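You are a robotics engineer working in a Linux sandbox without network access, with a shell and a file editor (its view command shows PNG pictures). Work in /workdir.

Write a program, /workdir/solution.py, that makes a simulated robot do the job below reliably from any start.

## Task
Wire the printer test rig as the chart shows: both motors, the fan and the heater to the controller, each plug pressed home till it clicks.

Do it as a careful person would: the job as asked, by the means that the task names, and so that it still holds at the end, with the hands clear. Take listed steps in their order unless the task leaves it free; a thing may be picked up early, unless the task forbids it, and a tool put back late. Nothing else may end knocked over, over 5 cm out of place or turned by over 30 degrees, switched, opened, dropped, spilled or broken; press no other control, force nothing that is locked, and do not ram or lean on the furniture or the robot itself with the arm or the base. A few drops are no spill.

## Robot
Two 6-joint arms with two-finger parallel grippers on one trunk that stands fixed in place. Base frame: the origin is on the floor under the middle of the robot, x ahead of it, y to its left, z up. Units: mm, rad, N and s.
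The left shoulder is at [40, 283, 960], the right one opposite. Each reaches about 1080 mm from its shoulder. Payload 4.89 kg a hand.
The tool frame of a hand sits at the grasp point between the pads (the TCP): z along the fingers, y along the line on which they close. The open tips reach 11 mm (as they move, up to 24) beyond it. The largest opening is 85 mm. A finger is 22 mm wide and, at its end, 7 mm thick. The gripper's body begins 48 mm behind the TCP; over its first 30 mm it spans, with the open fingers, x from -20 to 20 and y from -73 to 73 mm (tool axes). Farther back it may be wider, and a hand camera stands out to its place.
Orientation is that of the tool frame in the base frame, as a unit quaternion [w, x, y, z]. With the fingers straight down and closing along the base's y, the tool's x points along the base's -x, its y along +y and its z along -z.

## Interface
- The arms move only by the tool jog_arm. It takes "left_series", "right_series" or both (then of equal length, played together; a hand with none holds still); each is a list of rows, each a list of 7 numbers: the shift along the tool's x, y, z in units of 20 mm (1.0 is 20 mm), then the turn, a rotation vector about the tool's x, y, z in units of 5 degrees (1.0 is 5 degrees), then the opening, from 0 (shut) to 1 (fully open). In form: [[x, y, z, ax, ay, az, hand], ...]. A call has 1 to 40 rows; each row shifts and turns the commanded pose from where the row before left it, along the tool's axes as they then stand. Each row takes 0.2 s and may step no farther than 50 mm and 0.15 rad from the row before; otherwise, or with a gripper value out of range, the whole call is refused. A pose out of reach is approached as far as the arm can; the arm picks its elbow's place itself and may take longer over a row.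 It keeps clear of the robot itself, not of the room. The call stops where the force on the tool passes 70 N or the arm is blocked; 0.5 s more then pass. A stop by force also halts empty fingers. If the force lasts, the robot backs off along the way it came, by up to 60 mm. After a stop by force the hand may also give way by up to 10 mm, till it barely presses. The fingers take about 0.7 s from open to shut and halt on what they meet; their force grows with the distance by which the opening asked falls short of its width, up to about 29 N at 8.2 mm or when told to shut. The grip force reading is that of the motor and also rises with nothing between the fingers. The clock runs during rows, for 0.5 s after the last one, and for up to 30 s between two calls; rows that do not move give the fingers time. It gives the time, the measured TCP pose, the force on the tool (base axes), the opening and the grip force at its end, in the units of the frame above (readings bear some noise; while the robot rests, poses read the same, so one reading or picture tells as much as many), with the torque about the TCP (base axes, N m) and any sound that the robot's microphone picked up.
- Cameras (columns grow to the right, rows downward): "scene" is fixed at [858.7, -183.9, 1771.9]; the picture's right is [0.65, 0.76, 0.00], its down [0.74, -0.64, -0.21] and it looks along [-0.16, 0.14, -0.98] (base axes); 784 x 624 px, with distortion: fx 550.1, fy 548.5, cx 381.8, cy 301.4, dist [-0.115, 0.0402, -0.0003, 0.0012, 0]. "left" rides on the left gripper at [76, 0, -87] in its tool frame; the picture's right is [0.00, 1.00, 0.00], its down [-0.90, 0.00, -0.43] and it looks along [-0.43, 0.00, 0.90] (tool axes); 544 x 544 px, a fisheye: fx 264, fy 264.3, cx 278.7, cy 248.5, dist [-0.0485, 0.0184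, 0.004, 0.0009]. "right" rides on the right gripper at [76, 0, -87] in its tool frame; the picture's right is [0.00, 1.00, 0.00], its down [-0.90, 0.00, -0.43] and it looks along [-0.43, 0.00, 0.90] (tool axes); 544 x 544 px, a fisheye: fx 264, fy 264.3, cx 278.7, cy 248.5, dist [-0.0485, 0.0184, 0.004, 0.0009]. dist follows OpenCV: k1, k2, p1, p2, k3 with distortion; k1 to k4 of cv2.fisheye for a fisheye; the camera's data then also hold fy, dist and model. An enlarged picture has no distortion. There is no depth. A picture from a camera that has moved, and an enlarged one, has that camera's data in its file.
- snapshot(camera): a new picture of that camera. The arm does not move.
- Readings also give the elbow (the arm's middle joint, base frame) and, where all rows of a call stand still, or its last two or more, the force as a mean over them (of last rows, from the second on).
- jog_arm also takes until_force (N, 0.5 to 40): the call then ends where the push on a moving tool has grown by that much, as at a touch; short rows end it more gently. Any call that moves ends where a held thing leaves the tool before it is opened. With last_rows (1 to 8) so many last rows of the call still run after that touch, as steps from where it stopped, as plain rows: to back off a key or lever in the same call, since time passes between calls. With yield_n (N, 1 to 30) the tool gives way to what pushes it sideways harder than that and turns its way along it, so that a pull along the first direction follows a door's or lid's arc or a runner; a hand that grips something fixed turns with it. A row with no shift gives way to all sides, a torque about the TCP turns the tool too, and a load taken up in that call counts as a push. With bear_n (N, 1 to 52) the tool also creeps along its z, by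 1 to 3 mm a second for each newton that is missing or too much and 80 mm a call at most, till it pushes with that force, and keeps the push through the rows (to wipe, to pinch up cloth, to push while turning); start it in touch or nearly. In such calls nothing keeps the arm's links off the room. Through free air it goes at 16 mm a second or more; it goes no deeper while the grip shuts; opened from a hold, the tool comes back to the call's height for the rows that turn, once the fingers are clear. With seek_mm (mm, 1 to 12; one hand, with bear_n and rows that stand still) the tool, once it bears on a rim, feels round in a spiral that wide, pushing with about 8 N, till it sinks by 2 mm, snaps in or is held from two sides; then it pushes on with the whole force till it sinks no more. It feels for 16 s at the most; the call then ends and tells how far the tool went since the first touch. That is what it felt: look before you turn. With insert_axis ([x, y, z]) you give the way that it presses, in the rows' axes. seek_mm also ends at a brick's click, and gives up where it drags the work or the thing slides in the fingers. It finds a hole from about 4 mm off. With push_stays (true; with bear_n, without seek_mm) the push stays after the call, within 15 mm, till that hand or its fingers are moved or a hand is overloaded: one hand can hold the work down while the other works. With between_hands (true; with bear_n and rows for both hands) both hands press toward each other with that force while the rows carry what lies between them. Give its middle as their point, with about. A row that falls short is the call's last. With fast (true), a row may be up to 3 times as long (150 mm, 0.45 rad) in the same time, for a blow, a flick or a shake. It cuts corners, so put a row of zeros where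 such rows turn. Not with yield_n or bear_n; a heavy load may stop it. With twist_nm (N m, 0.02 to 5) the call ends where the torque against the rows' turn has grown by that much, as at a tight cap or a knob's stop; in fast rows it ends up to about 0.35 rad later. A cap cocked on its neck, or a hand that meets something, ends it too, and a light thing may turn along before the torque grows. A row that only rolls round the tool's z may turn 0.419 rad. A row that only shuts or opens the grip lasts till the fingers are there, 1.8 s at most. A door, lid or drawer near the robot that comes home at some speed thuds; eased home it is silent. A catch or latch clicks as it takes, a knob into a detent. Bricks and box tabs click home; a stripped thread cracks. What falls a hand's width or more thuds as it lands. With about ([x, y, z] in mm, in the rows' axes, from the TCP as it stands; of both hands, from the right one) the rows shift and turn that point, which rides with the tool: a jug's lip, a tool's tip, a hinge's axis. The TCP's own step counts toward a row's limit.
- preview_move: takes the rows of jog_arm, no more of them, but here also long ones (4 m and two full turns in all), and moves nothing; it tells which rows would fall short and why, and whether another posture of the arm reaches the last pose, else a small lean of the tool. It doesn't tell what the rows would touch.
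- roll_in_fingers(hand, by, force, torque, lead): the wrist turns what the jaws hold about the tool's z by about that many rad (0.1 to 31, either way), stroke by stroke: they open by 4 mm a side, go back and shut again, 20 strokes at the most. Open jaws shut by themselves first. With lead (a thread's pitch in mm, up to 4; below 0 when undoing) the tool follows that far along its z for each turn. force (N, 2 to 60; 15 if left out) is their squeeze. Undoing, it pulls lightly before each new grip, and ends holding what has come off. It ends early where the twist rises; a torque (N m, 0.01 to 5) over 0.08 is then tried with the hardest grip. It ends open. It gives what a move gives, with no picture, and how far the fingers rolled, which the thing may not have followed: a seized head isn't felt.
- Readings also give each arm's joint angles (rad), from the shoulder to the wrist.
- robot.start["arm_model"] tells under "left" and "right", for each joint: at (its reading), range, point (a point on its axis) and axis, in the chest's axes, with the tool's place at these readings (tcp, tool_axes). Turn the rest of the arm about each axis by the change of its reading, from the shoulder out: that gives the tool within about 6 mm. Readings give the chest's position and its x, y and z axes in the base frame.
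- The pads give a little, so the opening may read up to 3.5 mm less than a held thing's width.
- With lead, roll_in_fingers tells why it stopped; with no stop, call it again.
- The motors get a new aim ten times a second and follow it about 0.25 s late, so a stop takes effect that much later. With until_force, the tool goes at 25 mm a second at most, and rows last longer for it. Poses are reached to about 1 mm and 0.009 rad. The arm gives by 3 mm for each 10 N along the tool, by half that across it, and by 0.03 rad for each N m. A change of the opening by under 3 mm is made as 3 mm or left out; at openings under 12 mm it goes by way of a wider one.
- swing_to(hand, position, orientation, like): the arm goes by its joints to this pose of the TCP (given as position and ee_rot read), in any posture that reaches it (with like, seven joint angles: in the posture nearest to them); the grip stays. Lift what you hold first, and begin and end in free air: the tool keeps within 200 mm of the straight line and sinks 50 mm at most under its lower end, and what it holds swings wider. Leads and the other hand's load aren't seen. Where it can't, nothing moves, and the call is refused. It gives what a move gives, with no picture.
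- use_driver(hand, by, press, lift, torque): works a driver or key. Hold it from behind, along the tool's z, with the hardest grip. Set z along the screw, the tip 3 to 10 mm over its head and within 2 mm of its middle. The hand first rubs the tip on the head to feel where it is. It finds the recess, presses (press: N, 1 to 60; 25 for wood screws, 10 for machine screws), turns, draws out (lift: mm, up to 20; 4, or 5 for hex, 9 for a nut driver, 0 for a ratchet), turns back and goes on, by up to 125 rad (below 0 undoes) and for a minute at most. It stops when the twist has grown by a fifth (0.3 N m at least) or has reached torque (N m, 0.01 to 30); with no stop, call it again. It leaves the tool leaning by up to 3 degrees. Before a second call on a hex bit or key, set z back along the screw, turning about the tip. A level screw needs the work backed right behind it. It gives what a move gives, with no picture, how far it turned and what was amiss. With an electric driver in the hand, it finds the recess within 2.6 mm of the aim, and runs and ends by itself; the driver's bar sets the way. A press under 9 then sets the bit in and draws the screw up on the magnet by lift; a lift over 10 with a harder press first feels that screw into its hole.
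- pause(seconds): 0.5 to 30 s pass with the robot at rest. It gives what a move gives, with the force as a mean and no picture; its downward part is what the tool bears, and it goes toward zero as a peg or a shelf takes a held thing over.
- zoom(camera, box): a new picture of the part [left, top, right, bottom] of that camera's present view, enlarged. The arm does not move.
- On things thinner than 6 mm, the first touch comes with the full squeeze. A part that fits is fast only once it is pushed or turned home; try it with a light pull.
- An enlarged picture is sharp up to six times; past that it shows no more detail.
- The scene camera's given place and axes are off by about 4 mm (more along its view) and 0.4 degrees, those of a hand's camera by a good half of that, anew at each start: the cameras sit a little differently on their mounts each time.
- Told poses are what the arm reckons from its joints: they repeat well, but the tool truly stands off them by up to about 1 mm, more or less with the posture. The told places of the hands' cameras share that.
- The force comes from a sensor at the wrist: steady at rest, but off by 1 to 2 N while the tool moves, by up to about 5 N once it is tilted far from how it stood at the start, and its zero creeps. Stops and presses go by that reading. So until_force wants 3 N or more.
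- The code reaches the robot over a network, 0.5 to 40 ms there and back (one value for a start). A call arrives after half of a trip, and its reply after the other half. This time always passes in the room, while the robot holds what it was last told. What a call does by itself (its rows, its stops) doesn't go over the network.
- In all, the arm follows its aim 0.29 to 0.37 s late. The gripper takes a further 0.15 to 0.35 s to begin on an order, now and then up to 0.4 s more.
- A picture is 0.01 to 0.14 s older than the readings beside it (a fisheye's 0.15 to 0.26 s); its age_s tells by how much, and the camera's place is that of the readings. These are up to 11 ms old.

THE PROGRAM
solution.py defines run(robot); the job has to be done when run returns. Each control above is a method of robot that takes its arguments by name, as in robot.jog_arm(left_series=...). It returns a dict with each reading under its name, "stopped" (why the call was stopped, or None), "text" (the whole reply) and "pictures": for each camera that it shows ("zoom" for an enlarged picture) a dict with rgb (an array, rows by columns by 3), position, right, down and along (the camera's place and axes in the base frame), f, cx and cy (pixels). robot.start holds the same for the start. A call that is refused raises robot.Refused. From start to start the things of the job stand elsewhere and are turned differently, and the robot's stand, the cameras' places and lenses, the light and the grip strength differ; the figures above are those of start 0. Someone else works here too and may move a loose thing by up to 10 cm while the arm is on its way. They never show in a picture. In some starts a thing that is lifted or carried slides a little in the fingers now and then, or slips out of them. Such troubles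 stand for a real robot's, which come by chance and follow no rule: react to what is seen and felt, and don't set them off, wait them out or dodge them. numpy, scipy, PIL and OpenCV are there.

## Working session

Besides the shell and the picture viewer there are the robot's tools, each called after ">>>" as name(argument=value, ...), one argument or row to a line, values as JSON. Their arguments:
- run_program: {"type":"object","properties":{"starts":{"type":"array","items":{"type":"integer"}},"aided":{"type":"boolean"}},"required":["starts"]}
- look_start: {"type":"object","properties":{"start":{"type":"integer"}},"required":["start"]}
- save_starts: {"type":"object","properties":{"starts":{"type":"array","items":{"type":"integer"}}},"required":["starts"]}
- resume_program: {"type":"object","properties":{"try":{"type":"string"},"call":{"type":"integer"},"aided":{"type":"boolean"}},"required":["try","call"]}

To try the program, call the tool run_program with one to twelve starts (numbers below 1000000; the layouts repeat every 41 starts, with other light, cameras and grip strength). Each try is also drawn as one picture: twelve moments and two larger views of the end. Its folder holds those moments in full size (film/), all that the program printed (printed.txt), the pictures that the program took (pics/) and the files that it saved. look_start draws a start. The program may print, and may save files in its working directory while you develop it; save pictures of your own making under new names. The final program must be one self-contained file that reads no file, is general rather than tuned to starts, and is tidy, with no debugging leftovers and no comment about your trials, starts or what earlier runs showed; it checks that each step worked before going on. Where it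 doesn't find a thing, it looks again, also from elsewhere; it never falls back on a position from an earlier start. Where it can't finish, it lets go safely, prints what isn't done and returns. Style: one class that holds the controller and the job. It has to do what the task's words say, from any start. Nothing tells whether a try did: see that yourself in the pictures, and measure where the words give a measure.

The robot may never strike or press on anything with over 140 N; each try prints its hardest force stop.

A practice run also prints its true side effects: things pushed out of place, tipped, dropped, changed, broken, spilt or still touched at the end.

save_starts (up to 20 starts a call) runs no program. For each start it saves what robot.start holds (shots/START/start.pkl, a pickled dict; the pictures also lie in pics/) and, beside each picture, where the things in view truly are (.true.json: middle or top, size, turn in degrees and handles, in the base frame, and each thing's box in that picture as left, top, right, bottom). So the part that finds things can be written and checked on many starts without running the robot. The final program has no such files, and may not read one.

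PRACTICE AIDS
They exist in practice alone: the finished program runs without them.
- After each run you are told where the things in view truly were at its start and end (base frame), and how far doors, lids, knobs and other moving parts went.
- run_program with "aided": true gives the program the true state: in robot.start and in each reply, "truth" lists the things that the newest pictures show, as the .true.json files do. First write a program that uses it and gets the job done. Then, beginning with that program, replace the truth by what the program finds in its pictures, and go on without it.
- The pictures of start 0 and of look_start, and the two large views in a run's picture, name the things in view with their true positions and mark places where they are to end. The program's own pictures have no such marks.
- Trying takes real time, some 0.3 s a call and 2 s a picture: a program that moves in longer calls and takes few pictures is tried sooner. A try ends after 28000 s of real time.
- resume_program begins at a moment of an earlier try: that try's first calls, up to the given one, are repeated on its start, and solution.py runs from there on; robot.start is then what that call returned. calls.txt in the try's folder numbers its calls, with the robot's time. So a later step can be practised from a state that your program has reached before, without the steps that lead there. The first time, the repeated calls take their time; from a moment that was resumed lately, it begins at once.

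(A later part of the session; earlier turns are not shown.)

```bash
cd /workdir && cat src/b_funcs.py
```

```text
def narrow_things(view, points, mask):
    """What a mask shows at a grid of base frame points, less all that is too wide for a lead."""
    flat, step = rectify(view, points, mask), np.linalg.norm(points[0, 1] - points[0, 0])
    disc = cv2.getStructuringElement(cv2.MORPH_ELLIPSE, (int(32 / step),) * 2)
    return flat * (cv2.dilate(cv2.erode(flat, disc), disc, iterations=2) <= 0.2)


def find_plugs(view, colour, frame, half_x, half_y, step, hidden=()):
    """Plugs of a colour that lie in the frame's plane, best first, as (score, pose) pairs.

    hidden lists sets of points whose hulls are left out of the picture.
    """
    mask = colour_mask(view, colour)
    for points in hidden:
        pixels = np.clip(project(view, points), -2000, 2000).astype(np.int32)
        cv2.fillConvexPoly(mask, cv2.convexHull(pixels), 0)
    grid = plane_grid(half_x, half_y, step)
    flat = narrow_things(view, apply(frame, grid), mask)
    patch = plane_grid(30, 15, 1.5).reshape(-1, 3)
    along, across = patch[:, 0], abs(patch[:, 1])
    parts = ((abs(along) < 10) & (across < 5),
             (along < -14) & (across < 2),
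             (along > 17) & (along < 28) & (across < 5),
             (along > -26) & (along < 16) & (across > 11))
    weights = sum(weight * part / part.sum() for weight, part in zip((0.7, 0.3, -0.3, -0.8), parts))
    angles, found = np.radians(np.arange(0, 360, 5)), []
    turned = np.array([apply(pose_of(turn=angle * UP), patch) for angle in angles])
    for _ in range(8):
        bulk = cv2.GaussianBlur(flat, (0, 0), 5.5 / step)
        if bulk.max() < 0.5:
            break
        middle = grid[np.unravel_index(bulk.argmax(), bulk.shape)]
        cells = (turned + middle - grid[0, 0]) / step
        scores = map_coordinates(flat, [cells[..., 1], cells[..., 0]], order=1) @ weights
        best = (scores > scores.max() - 0.01) & (np.cos(angles - angles[scores.argmax()]) > 0.5)
        direction = unit(sum(heading(angle) for angle in angles[best]))
        plug = pose_along(middle + 12.5 * direction, direction, UP)
        local = apply(np.linalg.inv(plug), grid)
        flat[(abs(local[..., 1]) < 10) & (abs(local[..., 2] + 16) < 20)] = 0
        if scores.max() > 0.5:
            found.append((float(scores.max()), frame @ plug))
    return sorted(found, key=lambda hit: -hit[0])


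def leads_at(view, points, colours=COLOURS):
    """Which of a grid of base frame points show a lead of one of the colours."""
    return np.any([narrow_things(view, points, colour_mask(view, colour)) > 0.5
                   for colour in colours], 0)


def carve(views, points, colours):
    """Those of a grid of base frame points at which all views show a lead of the colours."""
    return points[np.all([leads_at(view, points, colours) for view in views], 0)]


def cord_holds(cord, others, plug_middle):
    """Places to pinch a cord, best first: (point, direction to the plug, length of cord to it).

    Pieces of the cord between which it is hidden are joined by their shortest links.
    """
    cord = cord[::1 + len(cord) // 1500]
    distances, leads, holds = cdist(cord, cord), np.vstack([cord, others]), []
    links = np.maximum(distances * (distances < 8), minimum_spanning_tree(distances).toarray())
    first = np.linalg.norm(cord - plug_middle, axis=1)
    along = first.min() + dijkstra(links, directed=False, indices=first.argmin())
    for index in np.flatnonzero((along > 40) & (along < 230))[::3]:
        near = distances[index] < 9
        point = cord[near].mean(0)
        toward = (along[near].mean() - along[near]) @ (cord[near] - point)
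        if near.sum() < 8 or abs(toward[2]) >= np.hypot(*toward[:2]):
            continue
        axis = unit(toward * (1, 1, 0))
        lengthwise, across, up = ((leads - point) @ np.stack([axis, np.cross(UP, axis), UP], 1)).T
        foreign = np.arange(len(leads)) >= len(cord)
        crowd = np.sum((abs(lengthwise) < 14) & (abs(across) < 19) & (up > -9) & (foreign | (abs(across) > 5)))
        holds.append((along[index] / 50 + crowd / 7, index, (point, axis, along[index])))
    return [hold for _, _, hold in sorted(holds)]


def finger_room(view, plug):
    """How far from a lying plug's axis the nearest cord, and the nearest other plug, lie."""
    grid = plane_grid(45, 60, 1.0)[..., [2, 0, 1]] - (0, 0, 20)
    leads = leads_at(view, apply(plug, grid - (2, 0, 0)))
    bodies = cv2.morphologyEx(leads.astype(np.uint8), cv2.MORPH_OPEN, np.ones((8, 8))) > 0
    across, along = abs(grid[..., 1]), grid[..., 2]
    return [across[found & (across > 11) & (along > back) & (along < front)].min(initial=45)
            for found, back, front in ((leads, -32, -6), (bodies, -55, 3))]


def middle_of(plug):
    return apply(plug, [0, 0, -12])


def over_rig(place):
    low, high = RIG_BOXES[0]
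    return low[0] < place[0] < high[0] and low[1] < place[1] < high[1]


def crossing(starts, ends):
    """The point nearest to several lines."""
    across = [np.eye(3) - np.outer(*[unit(b - a)] * 2) for a, b in zip(starts, ends)]
    return np.linalg.solve(sum(across), sum(m @ a for m, a in zip(across, starts)))


def find_rig(view, centre, half_x, half_y):
    """The rig by its four white blocks and dark controller, as (score, pose)."""
    step = 2.5
    grid = plane_grid(half_x + 330, half_y + 150, step) + centre
    blue = rectify(view, grid)[..., 2].astype(np.float32)
    seen, light = (blue > 0).astype(np.float32), np.log(blue + 20)
    patch, best = plane_grid(300, 140, step), (-np.inf, None)
    for angle in np.radians(np.arange(-12, 12.1, 1.5)):
        x, y = abs(patch @ heading(angle)), patch @ heading(angle + np.pi / 2)
        row = abs(y + 5) < 22
        blocks, box, gaps, shown = (
            cv2.filter2D(image, -1, (part / part.sum()).astype(np.float32))
            for image, part in ((light, row & (abs(abs(x - 192.5) - 42.5) < 22)),
                                (light, (x < 76) & (abs(y - 30) < 58)),
                                (light, row & ((abs(x - 192) < 12) | (abs(x - 103) < 14))),
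                                (seen, row & (x < 260))))
        score = (np.minimum(blocks - box, blocks - gaps) + 0.3 * (blocks - box)) * (shown > 0.99)
        score *= (abs(grid - centre)[..., :2] <= (half_x, half_y)).all(-1)
        if score.max() > best[0]:
            at = np.unravel_index(score.argmax(), score.shape)
            best = (float(score.max()), pose_of(grid[at], angle * UP))
    return best


def socket_rim(kind):
    """Points on both edges of a socket's metal rim, each with its normal."""
    rim = []
    for grow in (0.0, 0.7):
        if kind == "flat":
            a, b = 6.3 + grow, 4.4 + grow
            for share, side in itertools.product(np.linspace(-0.9, 0.9, 12), (-1, 1)):
                rim += [(share * a, side * b, 0, 1), (side * a, share * b, 1, 0)]
        else:
            rim += [(*(3.2 + grow) * n[:2], *n[:2]) for n in ring(1, 0, 48)]
    return rim


def find_sockets(view, sockets, reach):
    """How far some sockets, given as (pose, kind), lie off together; None where no rim stands out."""
    step, border = 0.15, 60
    grid = plane_grid(reach + border * step, reach + border * step, step)
    size = len(grid) - 2 * border
    total = np.zeros((size, size), np.float32)
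    for pose, kind in sockets:
        grey = rectify(view, apply(pose, grid)).astype(np.float32).mean(2)
        slope_y, slope_x = np.gradient(cv2.GaussianBlur(np.log(grey + 15), (0, 0), 1.2))
        score = np.zeros_like(total)
        for x, y, normal_x, normal_y in socket_rim(kind):
            top, left = border + round(y / step), border + round(x / step)
            part = np.s_[top:top + size, left:left + size]
            score += np.sqrt(abs(slope_x[part] * normal_x + slope_y[part] * normal_y))
        score = cv2.GaussianBlur(score, (0, 0), 1) * (grey[border:-border, border:-border] > 0)
        total += score if len(sockets) == 1 else cv2.dilate(score, np.ones((15, 15)))
    row, column = np.unravel_index(total.argmax(), total.shape)
    if total.max() <= 1.6 * np.percentile(total, 25):
        return None
    return grid[row + border, column + border]


def find_bar(mask):
    """The middle and slope of the longest thin, nearly level stripe in a mask; None for none."""
    _, labels, stats, _ = cv2.connectedComponentsWithStats((mask > 0.4).astype(np.uint8))
    for label in np.argsort(-stats[1:, cv2.CC_STAT_WIDTH]) + 1:
        rows, columns = np.nonzero(labels == label)
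        if np.ptp(columns) > 30:
            line = np.polyfit(columns, rows, 1)
            if abs(line[0]) < 0.5 and np.std(rows - np.polyval(line, columns)) < 2.5:
                return columns.mean(), rows.mean(), line[0]
    return None


def arm_pose(joints):
    """The tool's pose about the arm's foot, and the places of its elbow and wrist joints."""
    pan, lift, bend, pitch, swing, roll = joints
    out, side = heading(pan), heading(pan + np.pi / 2)
    elbow = UPPER_ARM * (np.sin(lift) * out + np.cos(lift) * UP)
    forearm_end = elbow + FOREARM * (np.sin(lift + bend) * out + np.cos(lift + bend) * UP)
    link = np.cos(lift + bend - pitch) * out - np.sin(lift + bend - pitch) * UP
    first = forearm_end + SIDE_STEP * side
    second = first + WRIST_LINK * link
    z = np.cos(swing) * side + np.sin(swing) * np.cross(side, link)
    x = -np.cos(roll) * link - np.sin(roll) * np.cross(z, link)
    return pose_along(second + HAND_LENGTH * z, z, x), (elbow, forearm_end, first, second)


def arm_joints(pose):
    """The joint angles for a tool pose about the arm's foot; None where it is near a limit."""
    x, z = pose[:3, 0], pose[:3, 2]
    second = pose[:3, 3] - HAND_LENGTH * z
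    distance = np.hypot(*second[:2])
    if distance < 2 * SIDE_STEP:
        return None
    pan = np.arctan2(second[1], second[0]) - np.arcsin(SIDE_STEP / distance)
    out, side = heading(pan), heading(pan + np.pi / 2)
    if abs(z @ side) > 0.96:
        return None
    link = unit(np.cross(z, side))
    end = second - WRIST_LINK * link
    cosine = (((end @ out) ** 2 + end[2] ** 2 - UPPER_ARM ** 2 - FOREARM ** 2)
              / (2 * UPPER_ARM * FOREARM))
    if not np.cos(2.78) < cosine < np.cos(0.2):
        return None
    bend = np.arccos(cosine)
    lift = (np.arctan2(end @ out, end[2])
            - np.arctan2(FOREARM * np.sin(bend), UPPER_ARM + FOREARM * cosine))
    pitch = lift + bend - np.arctan2(-link[2], link @ out)
    roll = np.arctan2(-x @ np.cross(z, link), -x @ link)
    if abs(roll) > 3.02 or not -1.1 < pitch < 4.7:
        return None
    return np.array([pan, lift, bend, pitch, np.arccos(z @ side), roll])


def hand_spheres(opening):
    """Spheres (x, y, z, radius) in the tool frame that cover the hand, with some room."""
    gap, spheres = opening / 2, []
    for side, edge in itertools.product((-1, 1), (-1, 1)):
        spheres += [(edge * 9.5, side * (gap + y), z, 2.0)
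                    for y in (1.5, 5.5) for z in (22.5, 14, 4, -12)]
        spheres += [(edge * 5, side * (gap + 11), z, 4.0) for z in (14.5, 4, -8)]
        spheres += [(edge * 8, side * (gap + 15 + share * (43 - gap)), -24 - 46 * share, 11.0)
                    for share in (0, 0.33, 0.67, 1)]
        spheres += [(edge * 9, side * 14, z, 14.0) for z in (-45, -65)]
        spheres += [(edge * 8 - 42, side * 12, z, 10.0) for z in (-88, -103, -118)]
    spheres += [(0, 0, z, 44.0) for z in range(-105, -280, -25)]
    return np.array(spheres + [(81, 0, -101, 23.0), (52, 0, -116, 14.0)])


def plug_in_tool(kind, slant, height):
    """Where a plug sits in the hand when it is taken from behind at a slant.

    The pads' lowest corners lie height over the plug's underside, and their foremost corners
    far enough behind its front face for it to seat.
    """
    tool = pose_of(turn=(0, -slant, 0))
    low = apply(tool, [-PAD_HALF_WIDTH, 0, PAD_REACH])[0]
    front = apply(tool, [PAD_HALF_WIDTH, 0, PAD_REACH])[2]
    tool[:3, 3] = (height - PLUGS[kind]["half"][0] - low, 0, -4.5 - front)
    return np.linalg.inv(tool)


def tips_at(point, direction, lean):
    """The tool's pose with the pads' lowest edge at a point, the fingers leaning that way."""
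    pose = pose_along((0, 0, 0), np.sin(lean) * heading(direction) - np.cos(lean) * UP, heading(direction))
    return shifted(pose, point - apply(pose, (-PAD_HALF_WIDTH * np.sign(lean), 0, PAD_REACH)))
```

```bash
cd /workdir && sed -n 1,400p src/c_class.py
```

```text
class Setback(Exception):
    """A step did not work out and has to be tried afresh."""


class RigWirer:
    """Holds the robot's controls and what is known of the rig, and does the job."""

    def __init__(self, robot):
        self.robot = robot
        self.setbacks = (Setback, robot.Refused, np.linalg.LinAlgError)
        self.reading = robot.start
        self.sounds = []
        self.opening = FULL_OPENING
        self.steady = True
        self.foot = np.add(robot.start["chest position"],
                           robot.start["arm_model"]["right"]["point"][0])
        self.other_foot = np.add(robot.start["chest position"],
                                 robot.start["arm_model"]["left"]["point"][0])
        self.lens = robot.start["pictures"]["right"]
        self.mount = np.linalg.inv(self.tool()) @ self.told_pose(self.lens)
        self.mount_error = np.eye(4)
        self.white = np.ones(3)
        self.rig = None
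        self.colours = {}
        self.seated, self.pressed_again = set(), set()
        self.blocked = []
        self.used_spots, self.used_holds = [], []
        self.overview = None
        self.awkward = False
        self.kind = None
        self.gripped = self.held = None
        self.crosswise = False

    # Moving

    def call(self, control, **arguments):
        self.reading = getattr(self.robot, control)(**arguments)
        self.sounds += [line for line in self.reading["text"].splitlines() if "heard" in line]
        self.steady = control == "pause"
        return self.reading["stopped"]

    def tool(self, hand="right"):
        w, x, y, z = self.reading[hand + "_ee_rot"]
        return pose_of(self.reading[hand + "_position"], Rotation.from_quat([x, y, z, w]).as_matrix())

    def joints(self):
        return np.delete(self.reading["right_joint angles"], 2)

    def force(self):
        return np.array(self.reading["right_contact_force"])

    def follow(self, poses, step=35.0, hand="right", **options):
        """Takes the tool through the poses in short rows; tells why it stopped, if it did."""
        rows, last = [], self.tool(hand)
        grip = self.opening / FULL_OPENING if hand == "right" else 1.0
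        for pose in poses:
            change = difference(last, pose)
            count = int(max(np.linalg.norm(change[:3]) / step, np.linalg.norm(change[3:]) / 0.14)) + 1
            for index in range(count):
                shift = Rotation.from_rotvec(change[3:] * index / count).inv().apply(change[:3])
                rows.append([*(shift / count / 20).tolist(),
                             *(np.degrees(change[3:]) / count / 5).tolist(), grip])
            last = pose
        for first in range(0, len(rows), 40):
            stopped = self.call("jog_arm", **{hand + "_series": rows[first:first + 40]}, **options)
            if stopped:
                return stopped
        return None

    def shift(self, shift, **options):
        return self.follow([shifted(self.tool(), shift)], **options)

    def set_fingers(self, opening):
        self.opening = opening
        self.call("jog_arm", right_series=[[0, 0, 0, 0, 0, 0, opening / FULL_OPENING]] * 4)

    def solve(self, pose):
        return arm_joints(shifted(pose, -self.foot))

    def obstacles(self):
        boxes = list(RIG_BOXES)
        boxes += [((DEVICES[device][end] - half, -half, 0), (DEVICES[device][end] + half, half, top))
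                  for device, end in self.seated for half, top in ((9, 25), (4, 36))]
        boxes += [((-2000, -2000, -200), (2000, 2000, -RIG_HEIGHT)),
                  ((480, -2000, -200), (2000, 2000, 40))]
        return np.array(boxes, float)

    def room(self, pose, opening=None):
        """How far arm and hand stay off bench, rig and chart at a pose; -inf out of reach."""
        joints = self.solve(pose)
        if joints is None or any(abs(joints - blocked).max() < 0.15 for blocked in self.blocked):
            return -np.inf
        hand = hand_spheres(self.opening if opening is None else opening)
        elbow, forearm_end, first, second = arm_pose(joints)[1]
        links = np.vstack([np.linspace(elbow, forearm_end, 8), np.linspace(forearm_end, first, 3),
                           np.linspace(first, second, 3)]) + self.foot
        centres = np.vstack([apply(pose, hand[:, :3]), links])
        radii = np.r_[hand[:, 3], np.full(len(links), 70.0)]
        if np.min(np.linalg.norm((centres - self.other_foot)[:, :2], axis=1) - radii) < 200:
            return -np.inf
        if self.rig is None:
            return np.min(centres[:, 2] - radii) - BENCH_HEIGHT
        return self.gap(centres, radii)

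    def gap(self, centres, radii):
        """How far some spheres stay off bench, rig and chart."""
        centres, boxes = apply(np.linalg.inv(self.rig), centres), self.obstacles()
        beyond = np.maximum(boxes[:, 0] - centres[:, None], centres[:, None] - boxes[:, 1])
        gaps = np.linalg.norm(np.maximum(beyond, 0), axis=-1) + np.minimum(beyond.max(-1), 0)
        before = (CHART_FOOT + CHART_SLOPE * (centres[:, 2] + RIG_HEIGHT) - centres[:, 1]) * 0.9
        chart = np.maximum(before, centres[:, 2] - CHART_TOP)
        return np.min(np.minimum(gaps.min(1), chart) - radii)

    def route(self, start, end, straight):
        """Poses between two others that turn the joints evenly, the TCP on a line if straight."""
        first = self.solve(start)
        first = self.joints() if first is None else first
        last = self.solve(end)
        count = int(max(np.linalg.norm(difference(start, end)[:3]) / 34, abs(last - first).max() / 0.12)) + 1
        poses = []
        for share in np.arange(1, count) / count:
            pose = shifted(arm_pose(first + share * (last - first))[0], self.foot)
            if straight:
                pose[:3, 3] = start[:3, 3] + share * (end[:3, 3] - start[:3, 3])
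            poses.append(pose)
        return poses + [end]

    def ways_to(self, goal):
        """Yields ways to a pose: directly, rising first, and by way of an upright hand."""
        start = self.tool()
        for rise, straight in itertools.product((0, 50, 120), (True, False)):
            above = [shifted(pose, rise * UP) for pose in (start, goal)]
            if not rise:
                yield self.route(start, goal, straight)
            elif all(self.solve(pose) is not None for pose in above):
                yield [above[0], *self.route(*above, straight), goal]
        upright = [shifted(arm_pose([joints[0], 0.5, 1.3, 1.8, np.pi / 2, joints[5]])[0], self.foot)
                   for joints in (self.joints(), self.solve(goal))]
        if all(self.solve(pose) is not None for pose in upright):
            yield [pose for first, last in zip([start, *upright], [*upright, goal])
                   for pose in self.route(first, last, False)]

    def move(self, goal, anchor=None, **options):
        """Goes to a pose on a way that is clear of everything and within a cord's reach of the anchor."""
        start = self.tool()
        if self.solve(goal) is None:
            raise Setback("a pose is out of reach")
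        least = max(min(8.0, self.room(start), self.room(goal)) - 1, -20)
        for poses in self.ways_to(goal):
            joints = [self.solve(pose) for pose in poses]
            if any(self.room(pose) < least for pose in poses) or abs(np.diff(joints, axis=0)).max(initial=0) > 0.6:
                continue
            if anchor is not None:
                spans = [np.linalg.norm(pose[:3, 3] - anchor) for pose in (start, *poses)]
                if max(spans) > max(CORD_LENGTH - 20, spans[0] + 5, spans[-1] + 5):
                    continue
            stopped = self.follow(poses, **options)
            if stopped:
                raise Setback(f"the arm was stopped: {stopped}")
            if np.linalg.norm(difference(self.tool(), goal)[:3]) > 6:
                self.blocked.append(joints[-1])
                raise Setback("the arm fell short of a pose")
            return
        raise Setback("no clear way for the arm")

    def park_left_arm(self):
        start = self.tool("left")
        raised = shifted(start, max(0.0, 1200 - start[2, 3]) * UP)
        self.follow([raised, pose_of((400, 650, 1200), start[:3, :3])], hand="left")

    # Looking

    @staticmethod
    def told_pose(picture):
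        return pose_along(picture["position"], picture["along"], picture["right"])

    def view_of(self, picture, error):
        told = self.told_pose(picture)
        smooth = cv2.GaussianBlur(picture["rgb"].astype(np.float32), (0, 0), 1.0)
        return dict(picture, told=told, pose=told @ error, white=self.white, smooth=smooth)

    def look(self, target=None, radius=None):
        """A picture from the hand: whole, or enlarged round a target."""
        if not self.steady:
            self.call("pause", seconds=0.5)
        if target is None:
            return self.view_of(self.robot.snapshot(camera="right")["pictures"]["right"], self.mount_error)
        camera = dict(self.lens, pose=self.tool() @ self.mount @ self.mount_error)
        half = max(45.0, self.lens["f"] * radius / np.linalg.norm(target - camera["pose"][:3, 3]))
        size = np.array(self.lens["rgb"].shape[1::-1])
        middle = np.clip(project(camera, target), half + 1, size - half - 1)
        box = np.r_[middle - half, middle + half].round().astype(int).tolist()
        return self.view_of(self.robot.zoom(camera="right", box=box)["pictures"]["zoom"], self.mount_error)

    def aim(self, target, distance, facing, lean=0.0):
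        """Brings the camera to where it sees the target clear of the fingers.

        As near as the arm allows, the camera is on the side of the hand that faces the given
        way, and the fingers lean toward that side by lean.
        """
        outward = unit((target - self.foot) * (1, 1, 0))
        choices = []
        for turn, tilt in itertools.product(np.radians(np.arange(-180, 180, 15)),
                                            np.radians(np.arange(-20, 61, 10))):
            side = heading(facing + turn)
            wish = pose_along((0, 0, 0), np.sin(lean) * side - np.cos(lean) * UP, side)
            pose = pose_of(turn=tilt * np.cross(outward, UP)) @ wish
            ray = pose[:3, :3] @ unit([-0.15, 0, 1])
            pose[:3, 3] = target - distance * ray - pose[:3, :3] @ self.mount[:3, 3]
            choices.append((abs(turn) + 2 * abs(tilt), len(choices), pose))
        for _, _, pose in sorted(choices):
            if self.room(pose) > 15:
                return self.move(pose)
        raise Setback("no place for the camera")

    def on_rig(self, x, y, z=0.0):
        return self.rig @ pose_of((x, y, z))

    def on_bench(self, x, y, z=0.0):
        return self.on_rig(x, y, z - RIG_HEIGHT)

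    def socket_pose(self, socket):
        return self.on_rig(DEVICES[socket[0]][socket[1]], 0)

    def locate_rig(self):
        """Finds the rig roughly: in the fixed camera's picture, else from the hand."""
        centre = np.array([680.0, 70.0, BENCH_HEIGHT + RIG_HEIGHT])
        for side in (None, 0, -150, 150):
            if side is None:
                picture = self.robot.snapshot(camera="scene")["pictures"]["scene"]
                view = self.view_of(picture, np.eye(4))
            else:
                self.aim(centre + (0, side - 100, 0), 450, np.pi)
                view = self.look()
            score, pose = find_rig(view, centre, 250, 280)
            if score > 0.55:
                self.rig = pose
                if self.survey_sockets():
                    return
                self.rig = None
        raise Setback("the rig is not to be found")

    def survey_sockets(self):
        """Measures the sockets from several sides, and with them how the camera sits."""
        sightings = []
        for x, facing, lean, distance in ((-20, 180, 0, 260), (-20, 270, 10, 210), (20, 130, 20, 200),
                                          (192, 200, -25, 230), (20, 180, -30, 180),
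                                          (-192, 180, -30, 190), (-192, 300, 15, 200)):
            target = self.on_rig(x, 0)[:3, 3]
            self.aim(target, distance, np.radians(facing), np.radians(lean))
            view = self.look(target, 75)
            near = {socket: (self.socket_pose(socket), DEVICES[socket[0]]["kind"]) for socket in SOCKETS
                    if abs(DEVICES[socket[0]][socket[1]] - x) < 50}
            common = find_sockets(view, near.values(), 8 if len(sightings) > 4 else 30)
            for socket, (pose, kind) in near.items() if common is not None else ():
                offset = find_sockets(view, [(pose @ pose_of(common), kind)], 4)
                if offset is not None:
                    sightings.append((view, socket, project(view, apply(pose, common + offset))))
            misses = self.adjust(sightings) if sightings else np.zeros(0)
        return np.sum(misses < 1.2) >= 10

    def adjust(self, sightings):
        """Fits the rig's pose and the camera's mount to the sightings; gives their misses in mm."""
        start = self.rig

        def poses(values):
            return start @ pose_of(values[:3], values[3] * UP), pose_of(values[4:7], values[7:])

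        def misses(values):
            rig, error = poses(values)
            return np.array([(project(dict(view, pose=view["told"] @ error),
                                      apply(rig, [DEVICES[device][end], 0, 0])) - pixel) * 200 / view["f"]
                             for view, (device, end), pixel in sightings])

        spread = np.array([30, 30, 4, 0.05, 2.5, 2.5, 2.5, 0.005, 0.005, 0.005])
        fit = least_squares(lambda values: np.r_[misses(values).ravel() / 0.5, values / spread],
                            np.zeros(10), x_scale=spread, loss="soft_l1")
        self.rig, self.mount_error = poses(fit.x)
        return np.linalg.norm(misses(fit.x), axis=1)

    def balance_white(self):
        bench = self.on_bench(0, -150)
        self.aim(bench[:3, 3], 330, np.radians(270))
        self.white = np.median(rectify(self.look(), apply(bench, plane_grid(250, 70, 4))), axis=(0, 1))

    def read_chart(self):
        """Reads which lead goes to which device from the order of the chart's coloured bars."""
        face = self.rig @ pose_along((0, 225, 85), (0, -1, CHART_SLOPE), (1, 0, 0))
        grid = apply(face, plane_grid(300, 140, 2))
        for x in (20, 150, -110, 20):
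            target = apply(face, (x, 20, 0))
            self.aim(target, 350, np.radians(270), np.radians(-25))
            view = self.look(target, 180)
            bars = {colour: find_bar(rectify(view, grid, colour_mask(view, colour))) for colour in COLOURS}
            if all(bars.values()) and np.ptp([bar[0] for bar in bars.values()]) < 25:
                slope = np.median([bar[2] for bar in bars.values()])
                downward = sorted(bars, key=lambda colour: slope * bars[colour][0] - bars[colour][1])
                self.colours = dict(zip(DEVICES, downward))
                return
        raise Setback("the chart cannot be read")

    def hidden(self):
        """Coloured things on the rig that are no loose plugs."""
        columns = [apply(self.socket_pose(socket), np.vstack([ring(13, -3), ring(13, 36)]))
                   for socket in self.seated]
        return columns + [apply(self.rig, HOT_LABEL)]

    def place_of(self, plug):
        return apply(np.linalg.inv(self.rig), middle_of(plug))

    def search(self, device):
        """Looks over the bench from one place after another; yields rough poses of loose plugs."""
        side = np.sign(DEVICES[device]["device"])
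        for x, y, facing in ((200, -130, 270), (300, -60, 180), (60, -130, 180), (-200, -130, 270)):
            self.aim(self.on_bench(side * x, y)[:3, 3], 350, np.radians(facing))
            self.overview = self.look()
            found = find_plugs(self.overview, self.colours[device], self.on_bench(-40, -110, 7),
                               470, 250, 1.5, self.hidden())
            hits = sorted(((score - 0.25 * over_rig(self.place_of(plug)), plug) for score, plug in found),
                          key=lambda hit: -hit[0])
            yield [plug for score, plug in hits[:2] if score > hits[0][0] - 0.2]

    def close_view(self, device, rough, turn, lean):
        """A close view of a loose plug and its rough pose in that; None if it shows none."""
        axis, middle = rough[:3, 2], middle_of(rough)
        self.aim(middle, 220, np.arctan2(axis[1], axis[0]) + np.radians(turn), np.radians(lean))
        view = self.look(middle, 70)
        found = find_plugs(view, self.colours[device], pose_of(middle), 70, 70, 0.8, self.hidden())
        return view, min((pose for _, pose in found), default=None,
                         key=lambda pose: np.linalg.norm(middle_of(pose) - middle))

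    def measure(self, device, rough):
        """A close view of a loose plug and its pose, which is None if it cannot be told."""
        colour, kind = self.colours[device], DEVICES[device]["kind"]
        view, rough = self.close_view(device, rough, 0, -8)
        if rough is None:
            return view, None
        height = self.on_bench(0, 0, PLUGS[kind]["lying"])[2, 3]
        pose, matched = fit_plug([view], colour, kind, [shifted(rough, (height - rough[2, 3]) * UP)],
                                 (0.2, 8, 8, 0.3, 0.005, 0.005))
        if matched > 0.75 and not over_rig(self.place_of(pose)):
            return view, pose
        axis = rough[:3, 2]
        toward_front = 60 if np.cross(UP, axis) @ self.rig[:3, 1] > 0 else -60
        second, other = self.close_view(device, rough, toward_front, 25)
        if other is None:
            return view, None
        middle = crossing([view["pose"][:3, 3], second["pose"][:3, 3]], [middle_of(rough), middle_of(other)])
        guesses = [pose_of(middle, rough[:3, :3]) @ pose_of(turn=(0, pitch, 0)) @ pose_of((0, 0, 12), roll * UP)
                   for pitch in (0, -0.5, 0.5) for roll in (-0.25, 0.25)]
        pose, matched = fit_plug([view, second], colour, kind, guesses, (6, 6, 6, 0.4, 0.4, 0.4))
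        return view, pose if matched > 0.55 else None

    def standing_height(self, socket):
        """How far over its home the right plug stands in a socket; None if it is not seen there."""
        colour, kind = self.colours[socket[0]], DEVICES[socket[0]]["kind"]
        home = self.socket_pose(socket) @ pose_of(turn=(np.pi, 0, 0))
        for facing in (90, 50, 130):
            self.aim(middle_of(home), 230, np.radians(facing + 180), np.radians(-45))
            view = self.look(middle_of(home), 40)
            pose, matched = fit_plug([view], colour, kind, [home, shifted(home, 6 * UP)],
                                     (0.7, 0.7, 5, 0.04, 0.04, 0.2))
            if matched > 0.5:
                return pose[2, 3] - home[2, 3]
        return None

    # Clearing the way

    def reachable_tips(self, point, directions, opening):
        """The most upright pose with the fingertips at a point that has room; None for none."""
        for lean, direction in itertools.product(np.radians((0, 20, 35, 50)), directions):
            pose = tips_at(point, direction, lean)
            if min(self.room(shifted(pose, rise * UP), opening) for rise in (2, 50)) > 0:
                return pose
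        return None

    def cords_on(self, socket):
        """Where the socket's own lead and the others are seen from above, as points in its frame."""
        pose, grid, own = self.socket_pose(socket), plane_grid(50, 50, 1.0), {self.colours[socket[0]]}
        self.aim(pose[:3, 3], 240, np.radians(270), np.radians(-8))
        view = self.look(pose[:3, 3], 60)
        return [grid[leads_at(view, apply(pose, grid + 3 * UP), colours)] for colours in (own, set(COLOURS) - own)]

    def way_in(self, socket, cords):
        """Level shifts from the socket along which the held plug shoves other cords off it.

        The plug comes down at the first and ends at the last.
        """
        if np.sum(abs(cords).max(1) < 12) < 8:
            return [np.zeros(3)]
        pose, ways = self.socket_pose(socket), []
        low = self.over_seat(socket, PLUGS[self.kind]["nose"])

        def is_free(shift):
            return (self.room(shifted(low, shift), 16) > 0
                    and self.gap([pose[:3, 3] + shift + 14 * UP], 11) > 0)

        for angle, back in itertools.product(np.radians(range(0, 360, 30)), (5, 10, 15, 20, 25, 30)):
```

```bash
cd /workdir && sed -n 400,780p src/c_class.py; cat src/z_debug.py; cat build.sh
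```

```text
        for angle, back in itertools.product(np.radians(range(0, 360, 30)), (5, 10, 15, 20, 25, 30)):
            way = pose[:3, :3] @ heading(angle)
            if is_free(-back * way):
                under = np.sum(abs(cords + back * heading(angle)).max(1) < 11)
                beyond = max((far for far in (4, 8, 12) if is_free(far * way)), default=0)
                ways.append((under / 2 + back - beyond, len(ways), [-back * way, beyond * way, np.zeros(3)]))
        return min(ways)[2] if ways else [np.zeros(3)]

    def anchor(self, device):
        """Where the cord leaves the lead's seated plug, if it has one."""
        for socket in self.seated:
            if socket[0] == device:
                return apply(self.socket_pose(socket), (0, 0, 34))
        return None

    def free_spots(self, socket, present, direction, trail):
        """Yields poses on the bench from which a plug is easy to take, best first.

        The plug is now at the present place and points in the given direction. It is held
        by the cord at the distance trail behind its middle.
        """
        device = socket[0]
        bench, step, anchor = self.on_bench(0, -170, 4), 3.0, self.anchor(device)
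        grid = plane_grid(400, 160, step)
        clutter = leads_at(self.overview, apply(bench, grid), set(COLOURS) - {self.colours[device]})
        patch, spots = plane_grid(45, 33, step).reshape(-1, 3) - (10, 0, 0), []
        for x, y, angle in itertools.product(range(-280, 281, 40), (50, 15, -20, -55), np.radians(range(0, 360, 30))):
            spot = pose_of((x, y, 3), angle * UP)
            plug = bench @ spot @ pose_along((12, 0, 0), (1, 0, 0), UP)
            middle, end = middle_of(plug), apply(plug, (0, 0, -12 - trail))
            outward = (middle - (self.socket_pose(socket)[:3, 3] if anchor is None else anchor)) * (1, 1, 0)
            if y - trail * np.sin(angle) < -80 or (
                    anchor is not None and np.linalg.norm(end - anchor) > CORD_LENGTH - trail - 30):
                continue
            cells = (apply(spot, patch) - grid[0, 0]) / step
            cost = (40 * map_coordinates(clutter * 1.0, [cells[:, 1], cells[:, 0]], order=1).mean()
                    + abs(np.linalg.norm(outward) - 230) / 80 + np.linalg.norm(middle - present) / 300
                    - (unit(outward) + 0.7 * direction) @ plug[:3, 2]
                    + sum(np.linalg.norm(middle - used) < 50 for used in self.used_spots))
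            spots.append((cost, len(spots), plug))
        for _, _, plug in sorted(spots)[:150]:
            if all(self.plan_grasp(socket, plug @ pose_of(turn=(turn, 0, 0)), most=2.5) for turn in (0, -0.3, 0.3)):
                yield plug

    def find_holds(self, device, rough):
        """Looks at a loose plug's cord from three sides; gives the places to pinch it."""
        own, views = {self.colours[device]}, []
        x, y, _ = self.place_of(rough @ pose_of((0, 0, -50)))
        bench = self.on_bench(x, min(y, -20), CORD_RADIUS)
        for facing, lean in ((270, -8), (270, -35), (180, -35)):
            self.aim(bench[:3, 3], 310, np.radians(facing), np.radians(lean))
            views.append(self.look(bench[:3, 3], 160))
        space = apply(bench, np.vstack([plane_grid(160, 160, 2.5) + z * UP for z in range(0, 85, 3)]))
        cord, anchor = carve(views, space, own), self.anchor(device)
        if anchor is not None:
            cord = cord[np.linalg.norm(cord - anchor, axis=1) > 50]
        others = carve(views, space, set(COLOURS) - own)
        return cord_holds(cord, others, middle_of(rough)) if len(cord) else []

    def plan_relocation(self, socket, rough):
        """The tool's poses to pinch a plug's cord, to lift the plug and to lay it in a free place."""
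        bench, tried = self.on_bench(0, 0)[2, 3], list(self.used_holds)
        for point, axis, trail in self.find_holds(socket[0], rough):
            if any(np.linalg.norm(point - other) < 12 for other in tried):
                continue
            angle = np.arctan2(axis[1], axis[0])
            tips = point - min(8.0, point[2] - bench) * UP
            pinch = self.reachable_tips(tips, angle + np.radians((0, 180, 25, 205, -25, 155)), CORD_OPENING)
            if pinch is None:
                continue
            tried.append(point)
            height, ahead = np.clip(trail + 35, 70, 170), max(0.5 * trail, trail - 55)
            lifted = shifted(pinch, 0.6 * (middle_of(rough) - tips) * (1, 1, 0) + height * UP)
            for spot in itertools.islice(self.free_spots(socket, middle_of(rough), axis, trail), 8):
                turn = np.arctan2(np.cross(axis, spot[:3, 2])[2], axis @ spot[:3, 2])
                laid = pose_of(apply(spot, (0, 0, -12 - trail)), turn * UP) @ shifted(pinch, -tips)
                way = [shifted(laid, forward * spot[:3, 2] + up * UP)
                       for forward, up in ((ahead, height), (0.2 * trail + 10, 0.3 * height), (0, 0))]
                if all(self.room(pose, RELEASE_OPENING) > 0 for pose in way):
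                    self.used_spots.append(middle_of(spot))
                    self.used_holds.append(point)
                    return pinch, lifted if self.room(lifted) > 0 else shifted(pinch, height * UP), way
        self.used_holds = []
        raise Setback("the cord of an awkward plug cannot be reached")

    def relocate(self, socket, rough):
        """Takes a plug that lies awkwardly by its cord and lays it down in a free place."""
        pinch, lifted, way = self.plan_relocation(socket, rough)
        self.opening = CORD_OPENING
        self.move(shifted(pinch, 50 * UP))
        self.follow([shifted(pinch, 6 * UP)], step=15)
        self.follow([shifted(pinch, -2 * UP)], step=1.5, until_force=3)
        self.set_fingers(0)
        if self.reading["right_gripper_width"] < 1:
            raise Setback("the fingers missed the cord")
        self.follow([shifted(pinch, 50 * UP), lifted], step=10, until_force=6)
        self.move(way[0], step=10, until_force=7)
        self.follow(way[1:], step=10, until_force=6)
        self.set_fingers(RELEASE_OPENING)
        self.shift(70 * UP)

    # Handling plugs

    def seat_pose(self, socket, held, crosswise):
        """The tool's pose with a held plug home in the socket; None where the hand has no room."""
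        if DEVICES[socket[0]]["kind"] == "round":
            sides = range(270, 179, -10)
        else:
            sides = (270, 90) if crosswise else (180, 0)
        for side in np.radians(sides):
            pose = self.socket_pose(socket) @ pose_along((0, 0, 0), -UP, heading(side)) @ np.linalg.inv(held)
            if (min(self.room(shifted(pose, rise * UP), RELEASE_OPENING) for rise in (2, 85)) > 0
                    and self.solve(pose) is not None and self.solve(pose)[2] > 0.35):
                return pose
        return None

    def plan_grasp(self, socket, plug, view=None, most=np.inf):
        """The tool's pose, the plug's pose in it and the opening for the best grip; None for none.

        A view tells what lies beside the plug; most limits how far the grip may be from the best.
        """
        kind = DEVICES[socket[0]]["kind"]
        if kind == "flat":
            plug = max((plug @ pose_of(turn=k * np.pi / 2 * UP) for k in range(4)), key=lambda p: p[2, 0])
        else:
            plug = pose_along(plug[:3, 3], plug[:3, 2], UP)
        cord, body = (np.inf, np.inf) if view is None else finger_room(view, plug)
        choices = sorted((abs(slant - (31 if kind == "flat" else 35)) / 8 + abs(skew) / 2.5 + abs(bank) / 6 + height - 1.5, slant, skew, bank, height)
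                         for slant in (25, 30, 35, 40, 45, 50, 55) for skew in (0, -4, 4, -8, 8)
                         for bank in (0, -3, 3, -6, 6) for height in (1.5, 3.0, 5.0)[:3 if kind == "flat" else 2])
        for cost, slant, skew, bank, height in choices:
            opening = 2 * PLUGS[kind]["half"][1] + 7 + 0.7 * abs(skew)
            if cost > most or body < opening / 2 + 14 or cord < (opening / 2 + 8 if height < 5 else 12):
                continue
            held = plug_in_tool(kind, np.radians(slant), height)
            twist = pose_of((0, 0, -14), np.radians((skew, 0, bank))) @ pose_of((0, 0, 14))
            pose = plug @ twist @ np.linalg.inv(held)
            if (all(self.room(shifted(pose, rise * UP), opening) > 0 for rise in (0, 30, 70))
                    and self.seat_pose(socket, held, False) is not None):
                return pose, held, opening
        return None

    def grip(self, kind, held):
        """Shuts the fingers on a plug that is expected at that pose in the tool frame."""
        self.set_fingers(0)
        width, (narrow, wide) = self.reading["right_gripper_width"], PLUGS[kind]["half"]
        if not 2 * narrow - 2 < width < 2 * wide + 1.2:
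            raise Setback(f"the fingers closed to {width} mm")
        self.kind, self.gripped, self.held, self.crosswise = kind, held, held, False

    def take(self, device, plug, grasp):
        """Grips a lying plug and lifts it."""
        colour, kind = self.colours[device], DEVICES[device]["kind"]
        pose, held, self.opening = grasp
        self.move(shifted(pose, 30 * UP))
        seen, matched = fit_plug([self.look(middle_of(plug), 32)], colour, kind, [plug],
                                 (0.1, 3, 3, 0.1, 0.003, 0.003))
        if matched < 0.45:
            raise Setback("the plug is no longer where it was")
        correction = seen @ np.linalg.inv(plug)
        pose = correction @ pose
        self.awkward = True
        self.follow([shifted(pose, 20 * UP), shifted(pose, 6 * UP)], step=10, until_force=6)
        self.follow([pose], step=2, until_force=4)
        if self.tool()[2, 3] - pose[2, 3] > 3:
            raise Setback("something is in the fingers' way")
        self.grip(kind, held)
        self.awkward = False
        self.shift(70 * UP, step=15)
        self.check_hold()

    def check_hold(self):
        """Measures how the plug sits between the fingers now."""
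        if self.reading["right_gripper_width"] < 9:
            raise Setback("the plug slipped out")
        guess = self.tool() @ self.gripped
        pose, roll, strength = fit_held(self.look(middle_of(guess), 32), self.kind, guess)
        held = np.linalg.inv(self.tool()) @ pose
        front = apply(np.linalg.inv(held), [(x, 0, PAD_REACH) for x in (-PAD_HALF_WIDTH, PAD_HALF_WIDTH)])[:, 2].max()
        if strength < 0.4 or not -13 < front < -1.2:
            raise Setback("the plug sits badly in the fingers")
        self.held, self.crosswise = held, self.kind == "flat" and roll > 0

    def carry(self, socket, goal):
        self.move(goal, self.anchor(socket[0]), step=18)

    def fetch(self, socket):
        """Finds a loose plug of the lead that belongs in the socket and picks it up."""
        device = socket[0]
        first, awkward, self.awkward = self.anchor(device) is None, self.awkward, False
        for found in self.search(device):
            if first:
                found.sort(key=lambda plug: -self.place_of(plug)[1])
            for rough in () if awkward else found:
                view, plug = self.measure(device, rough)
                grasp = None if plug is None else self.plan_grasp(socket, plug, view)
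                if grasp:
                    return self.take(device, plug, grasp)
            if found:
                self.relocate(socket, found[0])
                raise Setback("the plug lay awkwardly and was moved")
        raise Setback("no loose plug of that lead is to be seen")

    def over_seat(self, socket, height):
        seat = self.seat_pose(socket, self.held, self.crosswise)
        if seat is None:
            raise Setback("the hand has no room at the socket")
        return shifted(seat, height * UP)

    def clicked(self):
        return any("snap" in sound for sound in self.sounds)

    def twist_in(self):
        """Turns the held plug to and fro about its axis under the push; tells whether it sank."""
        height = self.tool()[2, 3]
        for angle in np.radians((3, 3, -9, -3, 6)):
            plug = self.tool() @ self.held
            self.follow([plug @ pose_of(turn=angle * UP) @ np.linalg.inv(self.held)])
            if self.tool()[2, 3] < height - 1.2:
                return True
        return False

    def press(self, home, most, inside=False):
        """Presses down step by step till it clicks or resists; tells whether the nose is in.

        home is the tool's height with the plug home. The hand gives way to sideways pushes.
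        """
        rest, load, touch, self.sounds = self.force(), np.zeros(3), None, []
        for depth in (4, *[2] * 5, *[2.5] * 8):
            self.shift(0.12 * load * (1, 1, 0) - depth * UP, step=1.5)
            load, height = self.force() - rest, self.tool()[2, 3] - home
            if touch is None and load[2] > 2.5:
                touch = height
            inside = inside or (touch is not None and touch - height > 1.6 and height < INSIDE)
            if self.clicked() or height < -2 or load[2] > most:
                break
            if not inside and load[2] > 10 and not (self.kind == "flat" and self.twist_in()):
                break
        self.shift((self.force() - rest) * (0.1, 0.1, 1 / STIFFNESS), step=3)
        return inside

    def press_from_behind(self, socket, height):
        """Presses on the back of a plug that stands in its socket, with a finger each side of the cord."""
        back = apply(self.socket_pose(socket), (0, 0, PLUGS[DEVICES[socket[0]]["kind"]]["body"]))
        pose = self.reachable_tips(back + (height + 4) * UP, np.radians((90, 0, 45)), RELEASE_OPENING)
        if pose is None:
            raise Setback("the hand has no room at the socket")
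        self.opening = RELEASE_OPENING
        self.move(shifted(pose, 50 * UP))
        self.follow([pose], step=10, until_force=6)
        self.set_fingers(8.5)
        self.press(pose[2, 3] - height - 4, 27, inside=True)
        self.let_go(socket)

    def let_go(self, socket):
        """Opens the fingers and takes the hand off the rig without hooking a cord.

        A lead with both ends in stands in an arch, from under which the hand leaves sideways.
        Where a cord pulls on the hand, it goes back and tries another way.
        """
        self.gripped = None
        self.set_fingers(RELEASE_OPENING)
        low = self.tool() @ pose_of((0, 0, -45))
        self.follow([low], step=15)
        for aside in (0 if self.anchor(socket[0]) is None else -170, 110, -170, 0):
            out = shifted(low, aside * self.rig[:3, 1])
            way = [out, shifted(out, 130 * UP)]
            if all(self.room(pose) > 0 for pose in way):
                if not self.follow(way, step=10, until_force=4):
                    return
                self.follow([out, low] if self.tool()[2, 3] > low[2, 3] + 10 else [low], step=15)
        self.shift(130 * UP, step=10)

    def insert(self, socket, cords):
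        """Stands the held plug over the socket, presses it in and lets go of it."""
        nose, way = PLUGS[self.kind]["nose"], self.way_in(socket, cords)
        self.carry(socket, shifted(self.over_seat(socket, 70), way[0] - 90 * self.rig[:3, 1]))
        self.carry(socket, shifted(self.over_seat(socket, 70), way[0]))
        for distance, direction in TRIALS:
            self.follow([shifted(self.over_seat(socket, nose + 8), way[0])], step=15)
            self.check_hold()
            seat = shifted(self.over_seat(socket, 0), distance * heading(np.radians(direction)))
            if np.linalg.norm(difference(self.tool(), seat)[3:]) > 0.5:
                raise Setback("the plug has turned in the fingers")
            self.follow([shifted(seat, (nose + 6) * UP + way[0]),
                         *(shifted(seat, (nose + 1.5) * UP + shift) for shift in way)], step=4)
            inside = self.press(seat[2, 3], 20)
            height = self.tool()[2, 3] - seat[2, 3]
            if self.clicked() and height < LATCHED:
                return self.let_go(socket)
            if inside and not self.clicked():
                self.let_go(socket)
                return self.press_from_behind(socket, max(height, 3.0))
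            self.shift((nose + 3 - height) * UP, step=3)
            if self.clicked():
                raise Setback("something lies under the plug")
        raise Setback("the plug does not go in")

    def lay_down(self, socket):
        """Lays the held plug on the bench."""
        plug = self.tool() @ self.gripped
        spot = next(self.free_spots(socket, middle_of(plug), np.zeros(3), 0), None)
        if spot is None:
            raise Setback("no place for the plug")
        self.used_spots.append(middle_of(spot))
        pose = spot @ np.linalg.inv(self.gripped)
        self.carry(socket, shifted(pose, 60 * UP))
        self.follow([shifted(pose, UP)], step=5, until_force=4)

    def recover(self, socket):
        """Puts down what the hand may hold, opens it and draws it back."""
        try:
            if self.gripped is not None and self.reading["right_gripper_width"] > 9:
                self.shift(40 * UP, step=10)
                self.lay_down(socket)
        except self.setbacks as setback:
            print(f"Putting down: {setback}")
            self.shift(-200 * UP, step=10, until_force=4)
        self.gripped = None
        self.set_fingers(RELEASE_OPENING)
        self.shift(70 * UP, step=20)

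    # The job

    def connect(self, socket):
        """Gets the right plug into a socket, till it clicks."""
        own, others = self.cords_on(socket)
        height = self.standing_height(socket) if np.sum(abs(own).max(1) < 11) > 130 else None
        if height is None:
            self.fetch(socket)
            self.insert(socket, others)
        else:
            self.press_from_behind(socket, height)
        if not self.clicked() and not self.is_home(socket):
            raise Setback("the plug did not click")
        self.seated.add(socket)

    def is_home(self, socket):
        height = self.standing_height(socket)
        return height is not None and height < LATCHED

    def inspect(self, socket):
        """Looks whether a plug is still home; one that has worked up a little is pressed once more."""
        height = self.standing_height(socket)
        if height is None or height > (LATCHED if socket in self.pressed_again else SNUG):
            self.seated.discard(socket)
            self.pressed_again.add(socket)

    def attempt(self, tries, step, socket=None):
        """Does a step, afresh after each setback."""
        for _ in range(tries):
            try:
                return step(socket) if socket else step()
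            except self.setbacks as setback:
                print(f"{' '.join(socket or ('setting up',))}: {setback}")
                self.recover(socket)

    def do_job(self):
        self.park_left_arm()
        self.attempt(2, self.locate_rig)
        if self.rig is not None:
            self.attempt(2, self.balance_white)
            self.attempt(2, self.read_chart)
        for _ in range(4 if self.colours else 0):
            for socket in SOCKETS:
                if socket not in self.seated:
                    self.attempt(6, self.connect, socket)
            for socket in sorted(self.seated):
                self.attempt(2, self.inspect, socket)
            if len(self.seated) == len(SOCKETS):
                break
        self.shift((-60, -100, max(0.0, 1030 - self.tool()[2, 3])))
        for device, end in SOCKETS:
            if (device, end) not in self.seated:
                print(f"Not done: the {device} lead is not plugged in at its {end} end.")


def run(robot):
    RigWirer(robot).do_job()


import pickle, time, os, functools, builtins, traceback
np.set_printoptions(precision=1, suppress=True, linewidth=200)
LOG = open("log.txt", "w")
def log(*a): builtins.print(*a, file=LOG, flush=True)
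def fmt(v):
    if isinstance(v, np.ndarray) and v.shape == (4, 4): return f"P{v[:3,3]}z{(v[:3,2]*100).round().astype(int)}x{(v[:3,0]*100).round().astype(int)}"
    if isinstance(v, dict): return "{..}"
    if isinstance(v, (list, tuple)): return "[" + ",".join(fmt(a) for a in v[:5]) + "]"
    if isinstance(v, (float, np.floating)): return f"{v:.2f}"
    return str(v)
STATE = {"n": 0, "pic": 0, "ctx": ""}
def traced(owner, name, args=True):
    f = getattr(owner, name) if owner else globals()[name]
    @functools.wraps(f)
    def g(*a, **k):
        if owner:
            old = STATE["ctx"]; STATE["ctx"] = name
            if name != "plan_grasp": log(f"> {name}", *(fmt(x) for x in a[1:] if not (isinstance(x, np.ndarray) and x.shape != (4, 4))), f"#{STATE['n']}")
        try: r = f(*a, **k)
        except Exception as e:
            log(f"! {name} {e!r}"); raise
        finally:
            if owner: STATE["ctx"] = old
        if name == "cords_on": log("< cords_on", int(np.sum(abs(r[1]).max(1) < 11)), int(np.sum(abs(r[0]).max(1) < 11)))
        elif name == "plan_grasp" and len(a) < 4: pass
        elif r is not None or not owner: log(f"< {name}", fmt(r))
        return r
    if owner: setattr(owner, name, g)
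    else: globals()[name] = g
for n in TRACE_METHODS.split() if (TRACE_METHODS := "locate_rig read_chart draw_clear measure plan_grasp take check_hold insert connect relocate lay_down press press_from_behind let_go standing_height recover way_in plan_relocation cords_on fetch twist_in") else []:
    if hasattr(RigWirer, n): traced(RigWirer, n)
for n in "find_rig fit_plug fit_held finger_room".split():
    if n in globals(): traced(None, n)
_call = RigWirer.call
def call(self, control, **k):
    r = _call(self, control, **k); STATE["n"] += 1
    if control != "pause":
        ex = [l[:110] for l in self.reading["text"].split("\n") if not l.startswith(("clock", "left_", "right_", "chest", "right joints", "left joints"))]
        log("   ", STATE["n"], f"t{self.reading['clock']}", fmt(self.tool()), "F", self.force(), "w", self.reading["right_gripper_width"], self.reading["right_grasp_force"], {a: b for a, b in k.items() if "series" not in a and a != "insert_axis"} or "", *ex)
    return r
RigWirer.call = call
_view = RigWirer.view_of
def view_of(self, picture, error):
    v = _view(self, picture, error); STATE["n"] += 1; STATE["pic"] += 1
    name = f"v{STATE['pic']:03d}_{STATE['ctx']}"
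    os.makedirs("d", exist_ok=True)
    ok, jpg = cv2.imencode(".png", v["rgb"][..., ::-1]); open(f"d/{name}.png", "wb").write(jpg.tobytes())
    pickle.dump(dict({a: b for a, b in v.items() if a not in ("smooth", "rgb")}, tool=self.tool(), rig=self.rig, seated=set(self.seated), width=self.reading["right_gripper_width"]), open(f"d/{name}.pkl", "wb"))
    tr = STATE.get("truth") or []
    log("    pic", name)
    if tr and STATE["ctx"] in ("check_hold", "take"):
        inv = np.linalg.inv(self.tool())
        for t in tr:
            if "plug" in t["name"] and np.linalg.norm(apply(inv, t["centre"])) < 60:
                log("      truth in tool", t["name"], apply(inv, t["centre"]), t.get("yaw"), t.get("tilt"), t["centre"])
    pickle.dump(tr, open(f"d/{name}.truth", "wb"))
    return v
RigWirer.view_of = view_of
_adjust = RigWirer.adjust
def adjust(self, s):
    m = _adjust(self, s); log("    adjust", fmt(self.rig), self.mount_error[:3, 3], np.degrees(difference(np.eye(4), self.mount_error)[3:]) * 10, m); return m
RigWirer.adjust = adjust
class Spy:
    def __init__(self, robot): self._r = robot
    def __getattr__(self, n):
        a = getattr(self._r, n)
        if n not in ("zoom", "snapshot"): return a
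        def g(**k):
            r = a(**k); t = r.get("truth")
            STATE["truth"] = t.get("things", t) if isinstance(t, dict) else t
            return r
        return g
_run = run
def run(robot):
    t = time.time()
    try: _run(Spy(robot))
    except Exception as e:
        log(traceback.format_exc()); builtins.print("CRASH", repr(e)[:200])
    finally: log("real", round(time.time() - t), "cpu", round(time.process_time()))
def print(*a):
    log("PRINT", *a)
    if str(a[0]).startswith("Not done"): builtins.print(*a)
#!/bin/bash
cd /workdir
cat src/a_head.py src/b_funcs.py src/c_class.py > core.py
if [ "$1" = final ]; then cp core.py solution.py; else cat core.py src/z_debug.py > solution.py; fi
python3 -m py_compile solution.py
```

>>> run_program(
  starts=[42],
  aided=true,
)

```text
start 42: the program ran to its end; ended at 540 s after 339 calls; force stops 0; side effects: none; picture: runs/029_start42/film.png
truly, at the start (base frame, mm): red lead middle [461.0, -211.0, 743.0]; red plug middle [371.0, -269.0, 747.0], turned 26.0 degrees; red plug middle [347.0, -232.0, 747.0], turned 73.0 degrees; green lead middle [576.0, -178.0, 743.0]; green plug middle [469.0, -142.0, 747.0], turned -39.0 degrees; green plug middle [492.0, -104.0, 747.0], turned -20.0 degrees; blue lead middle [850.0, -268.0, 742.0]; blue plug middle [961.0, -273.0, 746.0], turned 147.0 degrees; blue plug middle [955.0, -230.0, 746.0], turned -166.0 degrees; yellow lead middle [836.0, -108.0, 742.0]; yellow plug middle [933.0, -163.0, 746.0], turned 178.0 degrees; yellow plug middle [947.0, -121.0, 746.0], turned 156.0 degrees; wiring chart middle [709.0, 233.0, 873.0], turned 2.0 degrees
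truly, at the end (base frame, mm): red lead middle [562.0, 7.0, 856.0]; red plug middle [620.0, -18.0, 790.0], turned 0.0 degrees; red plug middle [445.0, -18.0, 791.0], turned 0.0 degrees; green lead middle [603.0, 29.0, 873.0]; green plug middle [660.0, -18.0, 791.0], turned 1.0 degrees; green plug middle [530.0, -18.0, 791.0], turned 0.0 degrees; blue lead middle [788.0, -44.0, 800.0]; blue plug middle [700.0, -18.0, 792.0], turned -150.0 degrees; blue plug middle [830.0, -18.0, 792.0], turned -92.0 degrees; yellow lead middle [820.0, -32.0, 813.0]; yellow plug middle [740.0, -18.0, 792.0], turned -150.0 degrees; yellow plug middle [915.0, -18.0, 792.0], turned -89.0 degrees
```

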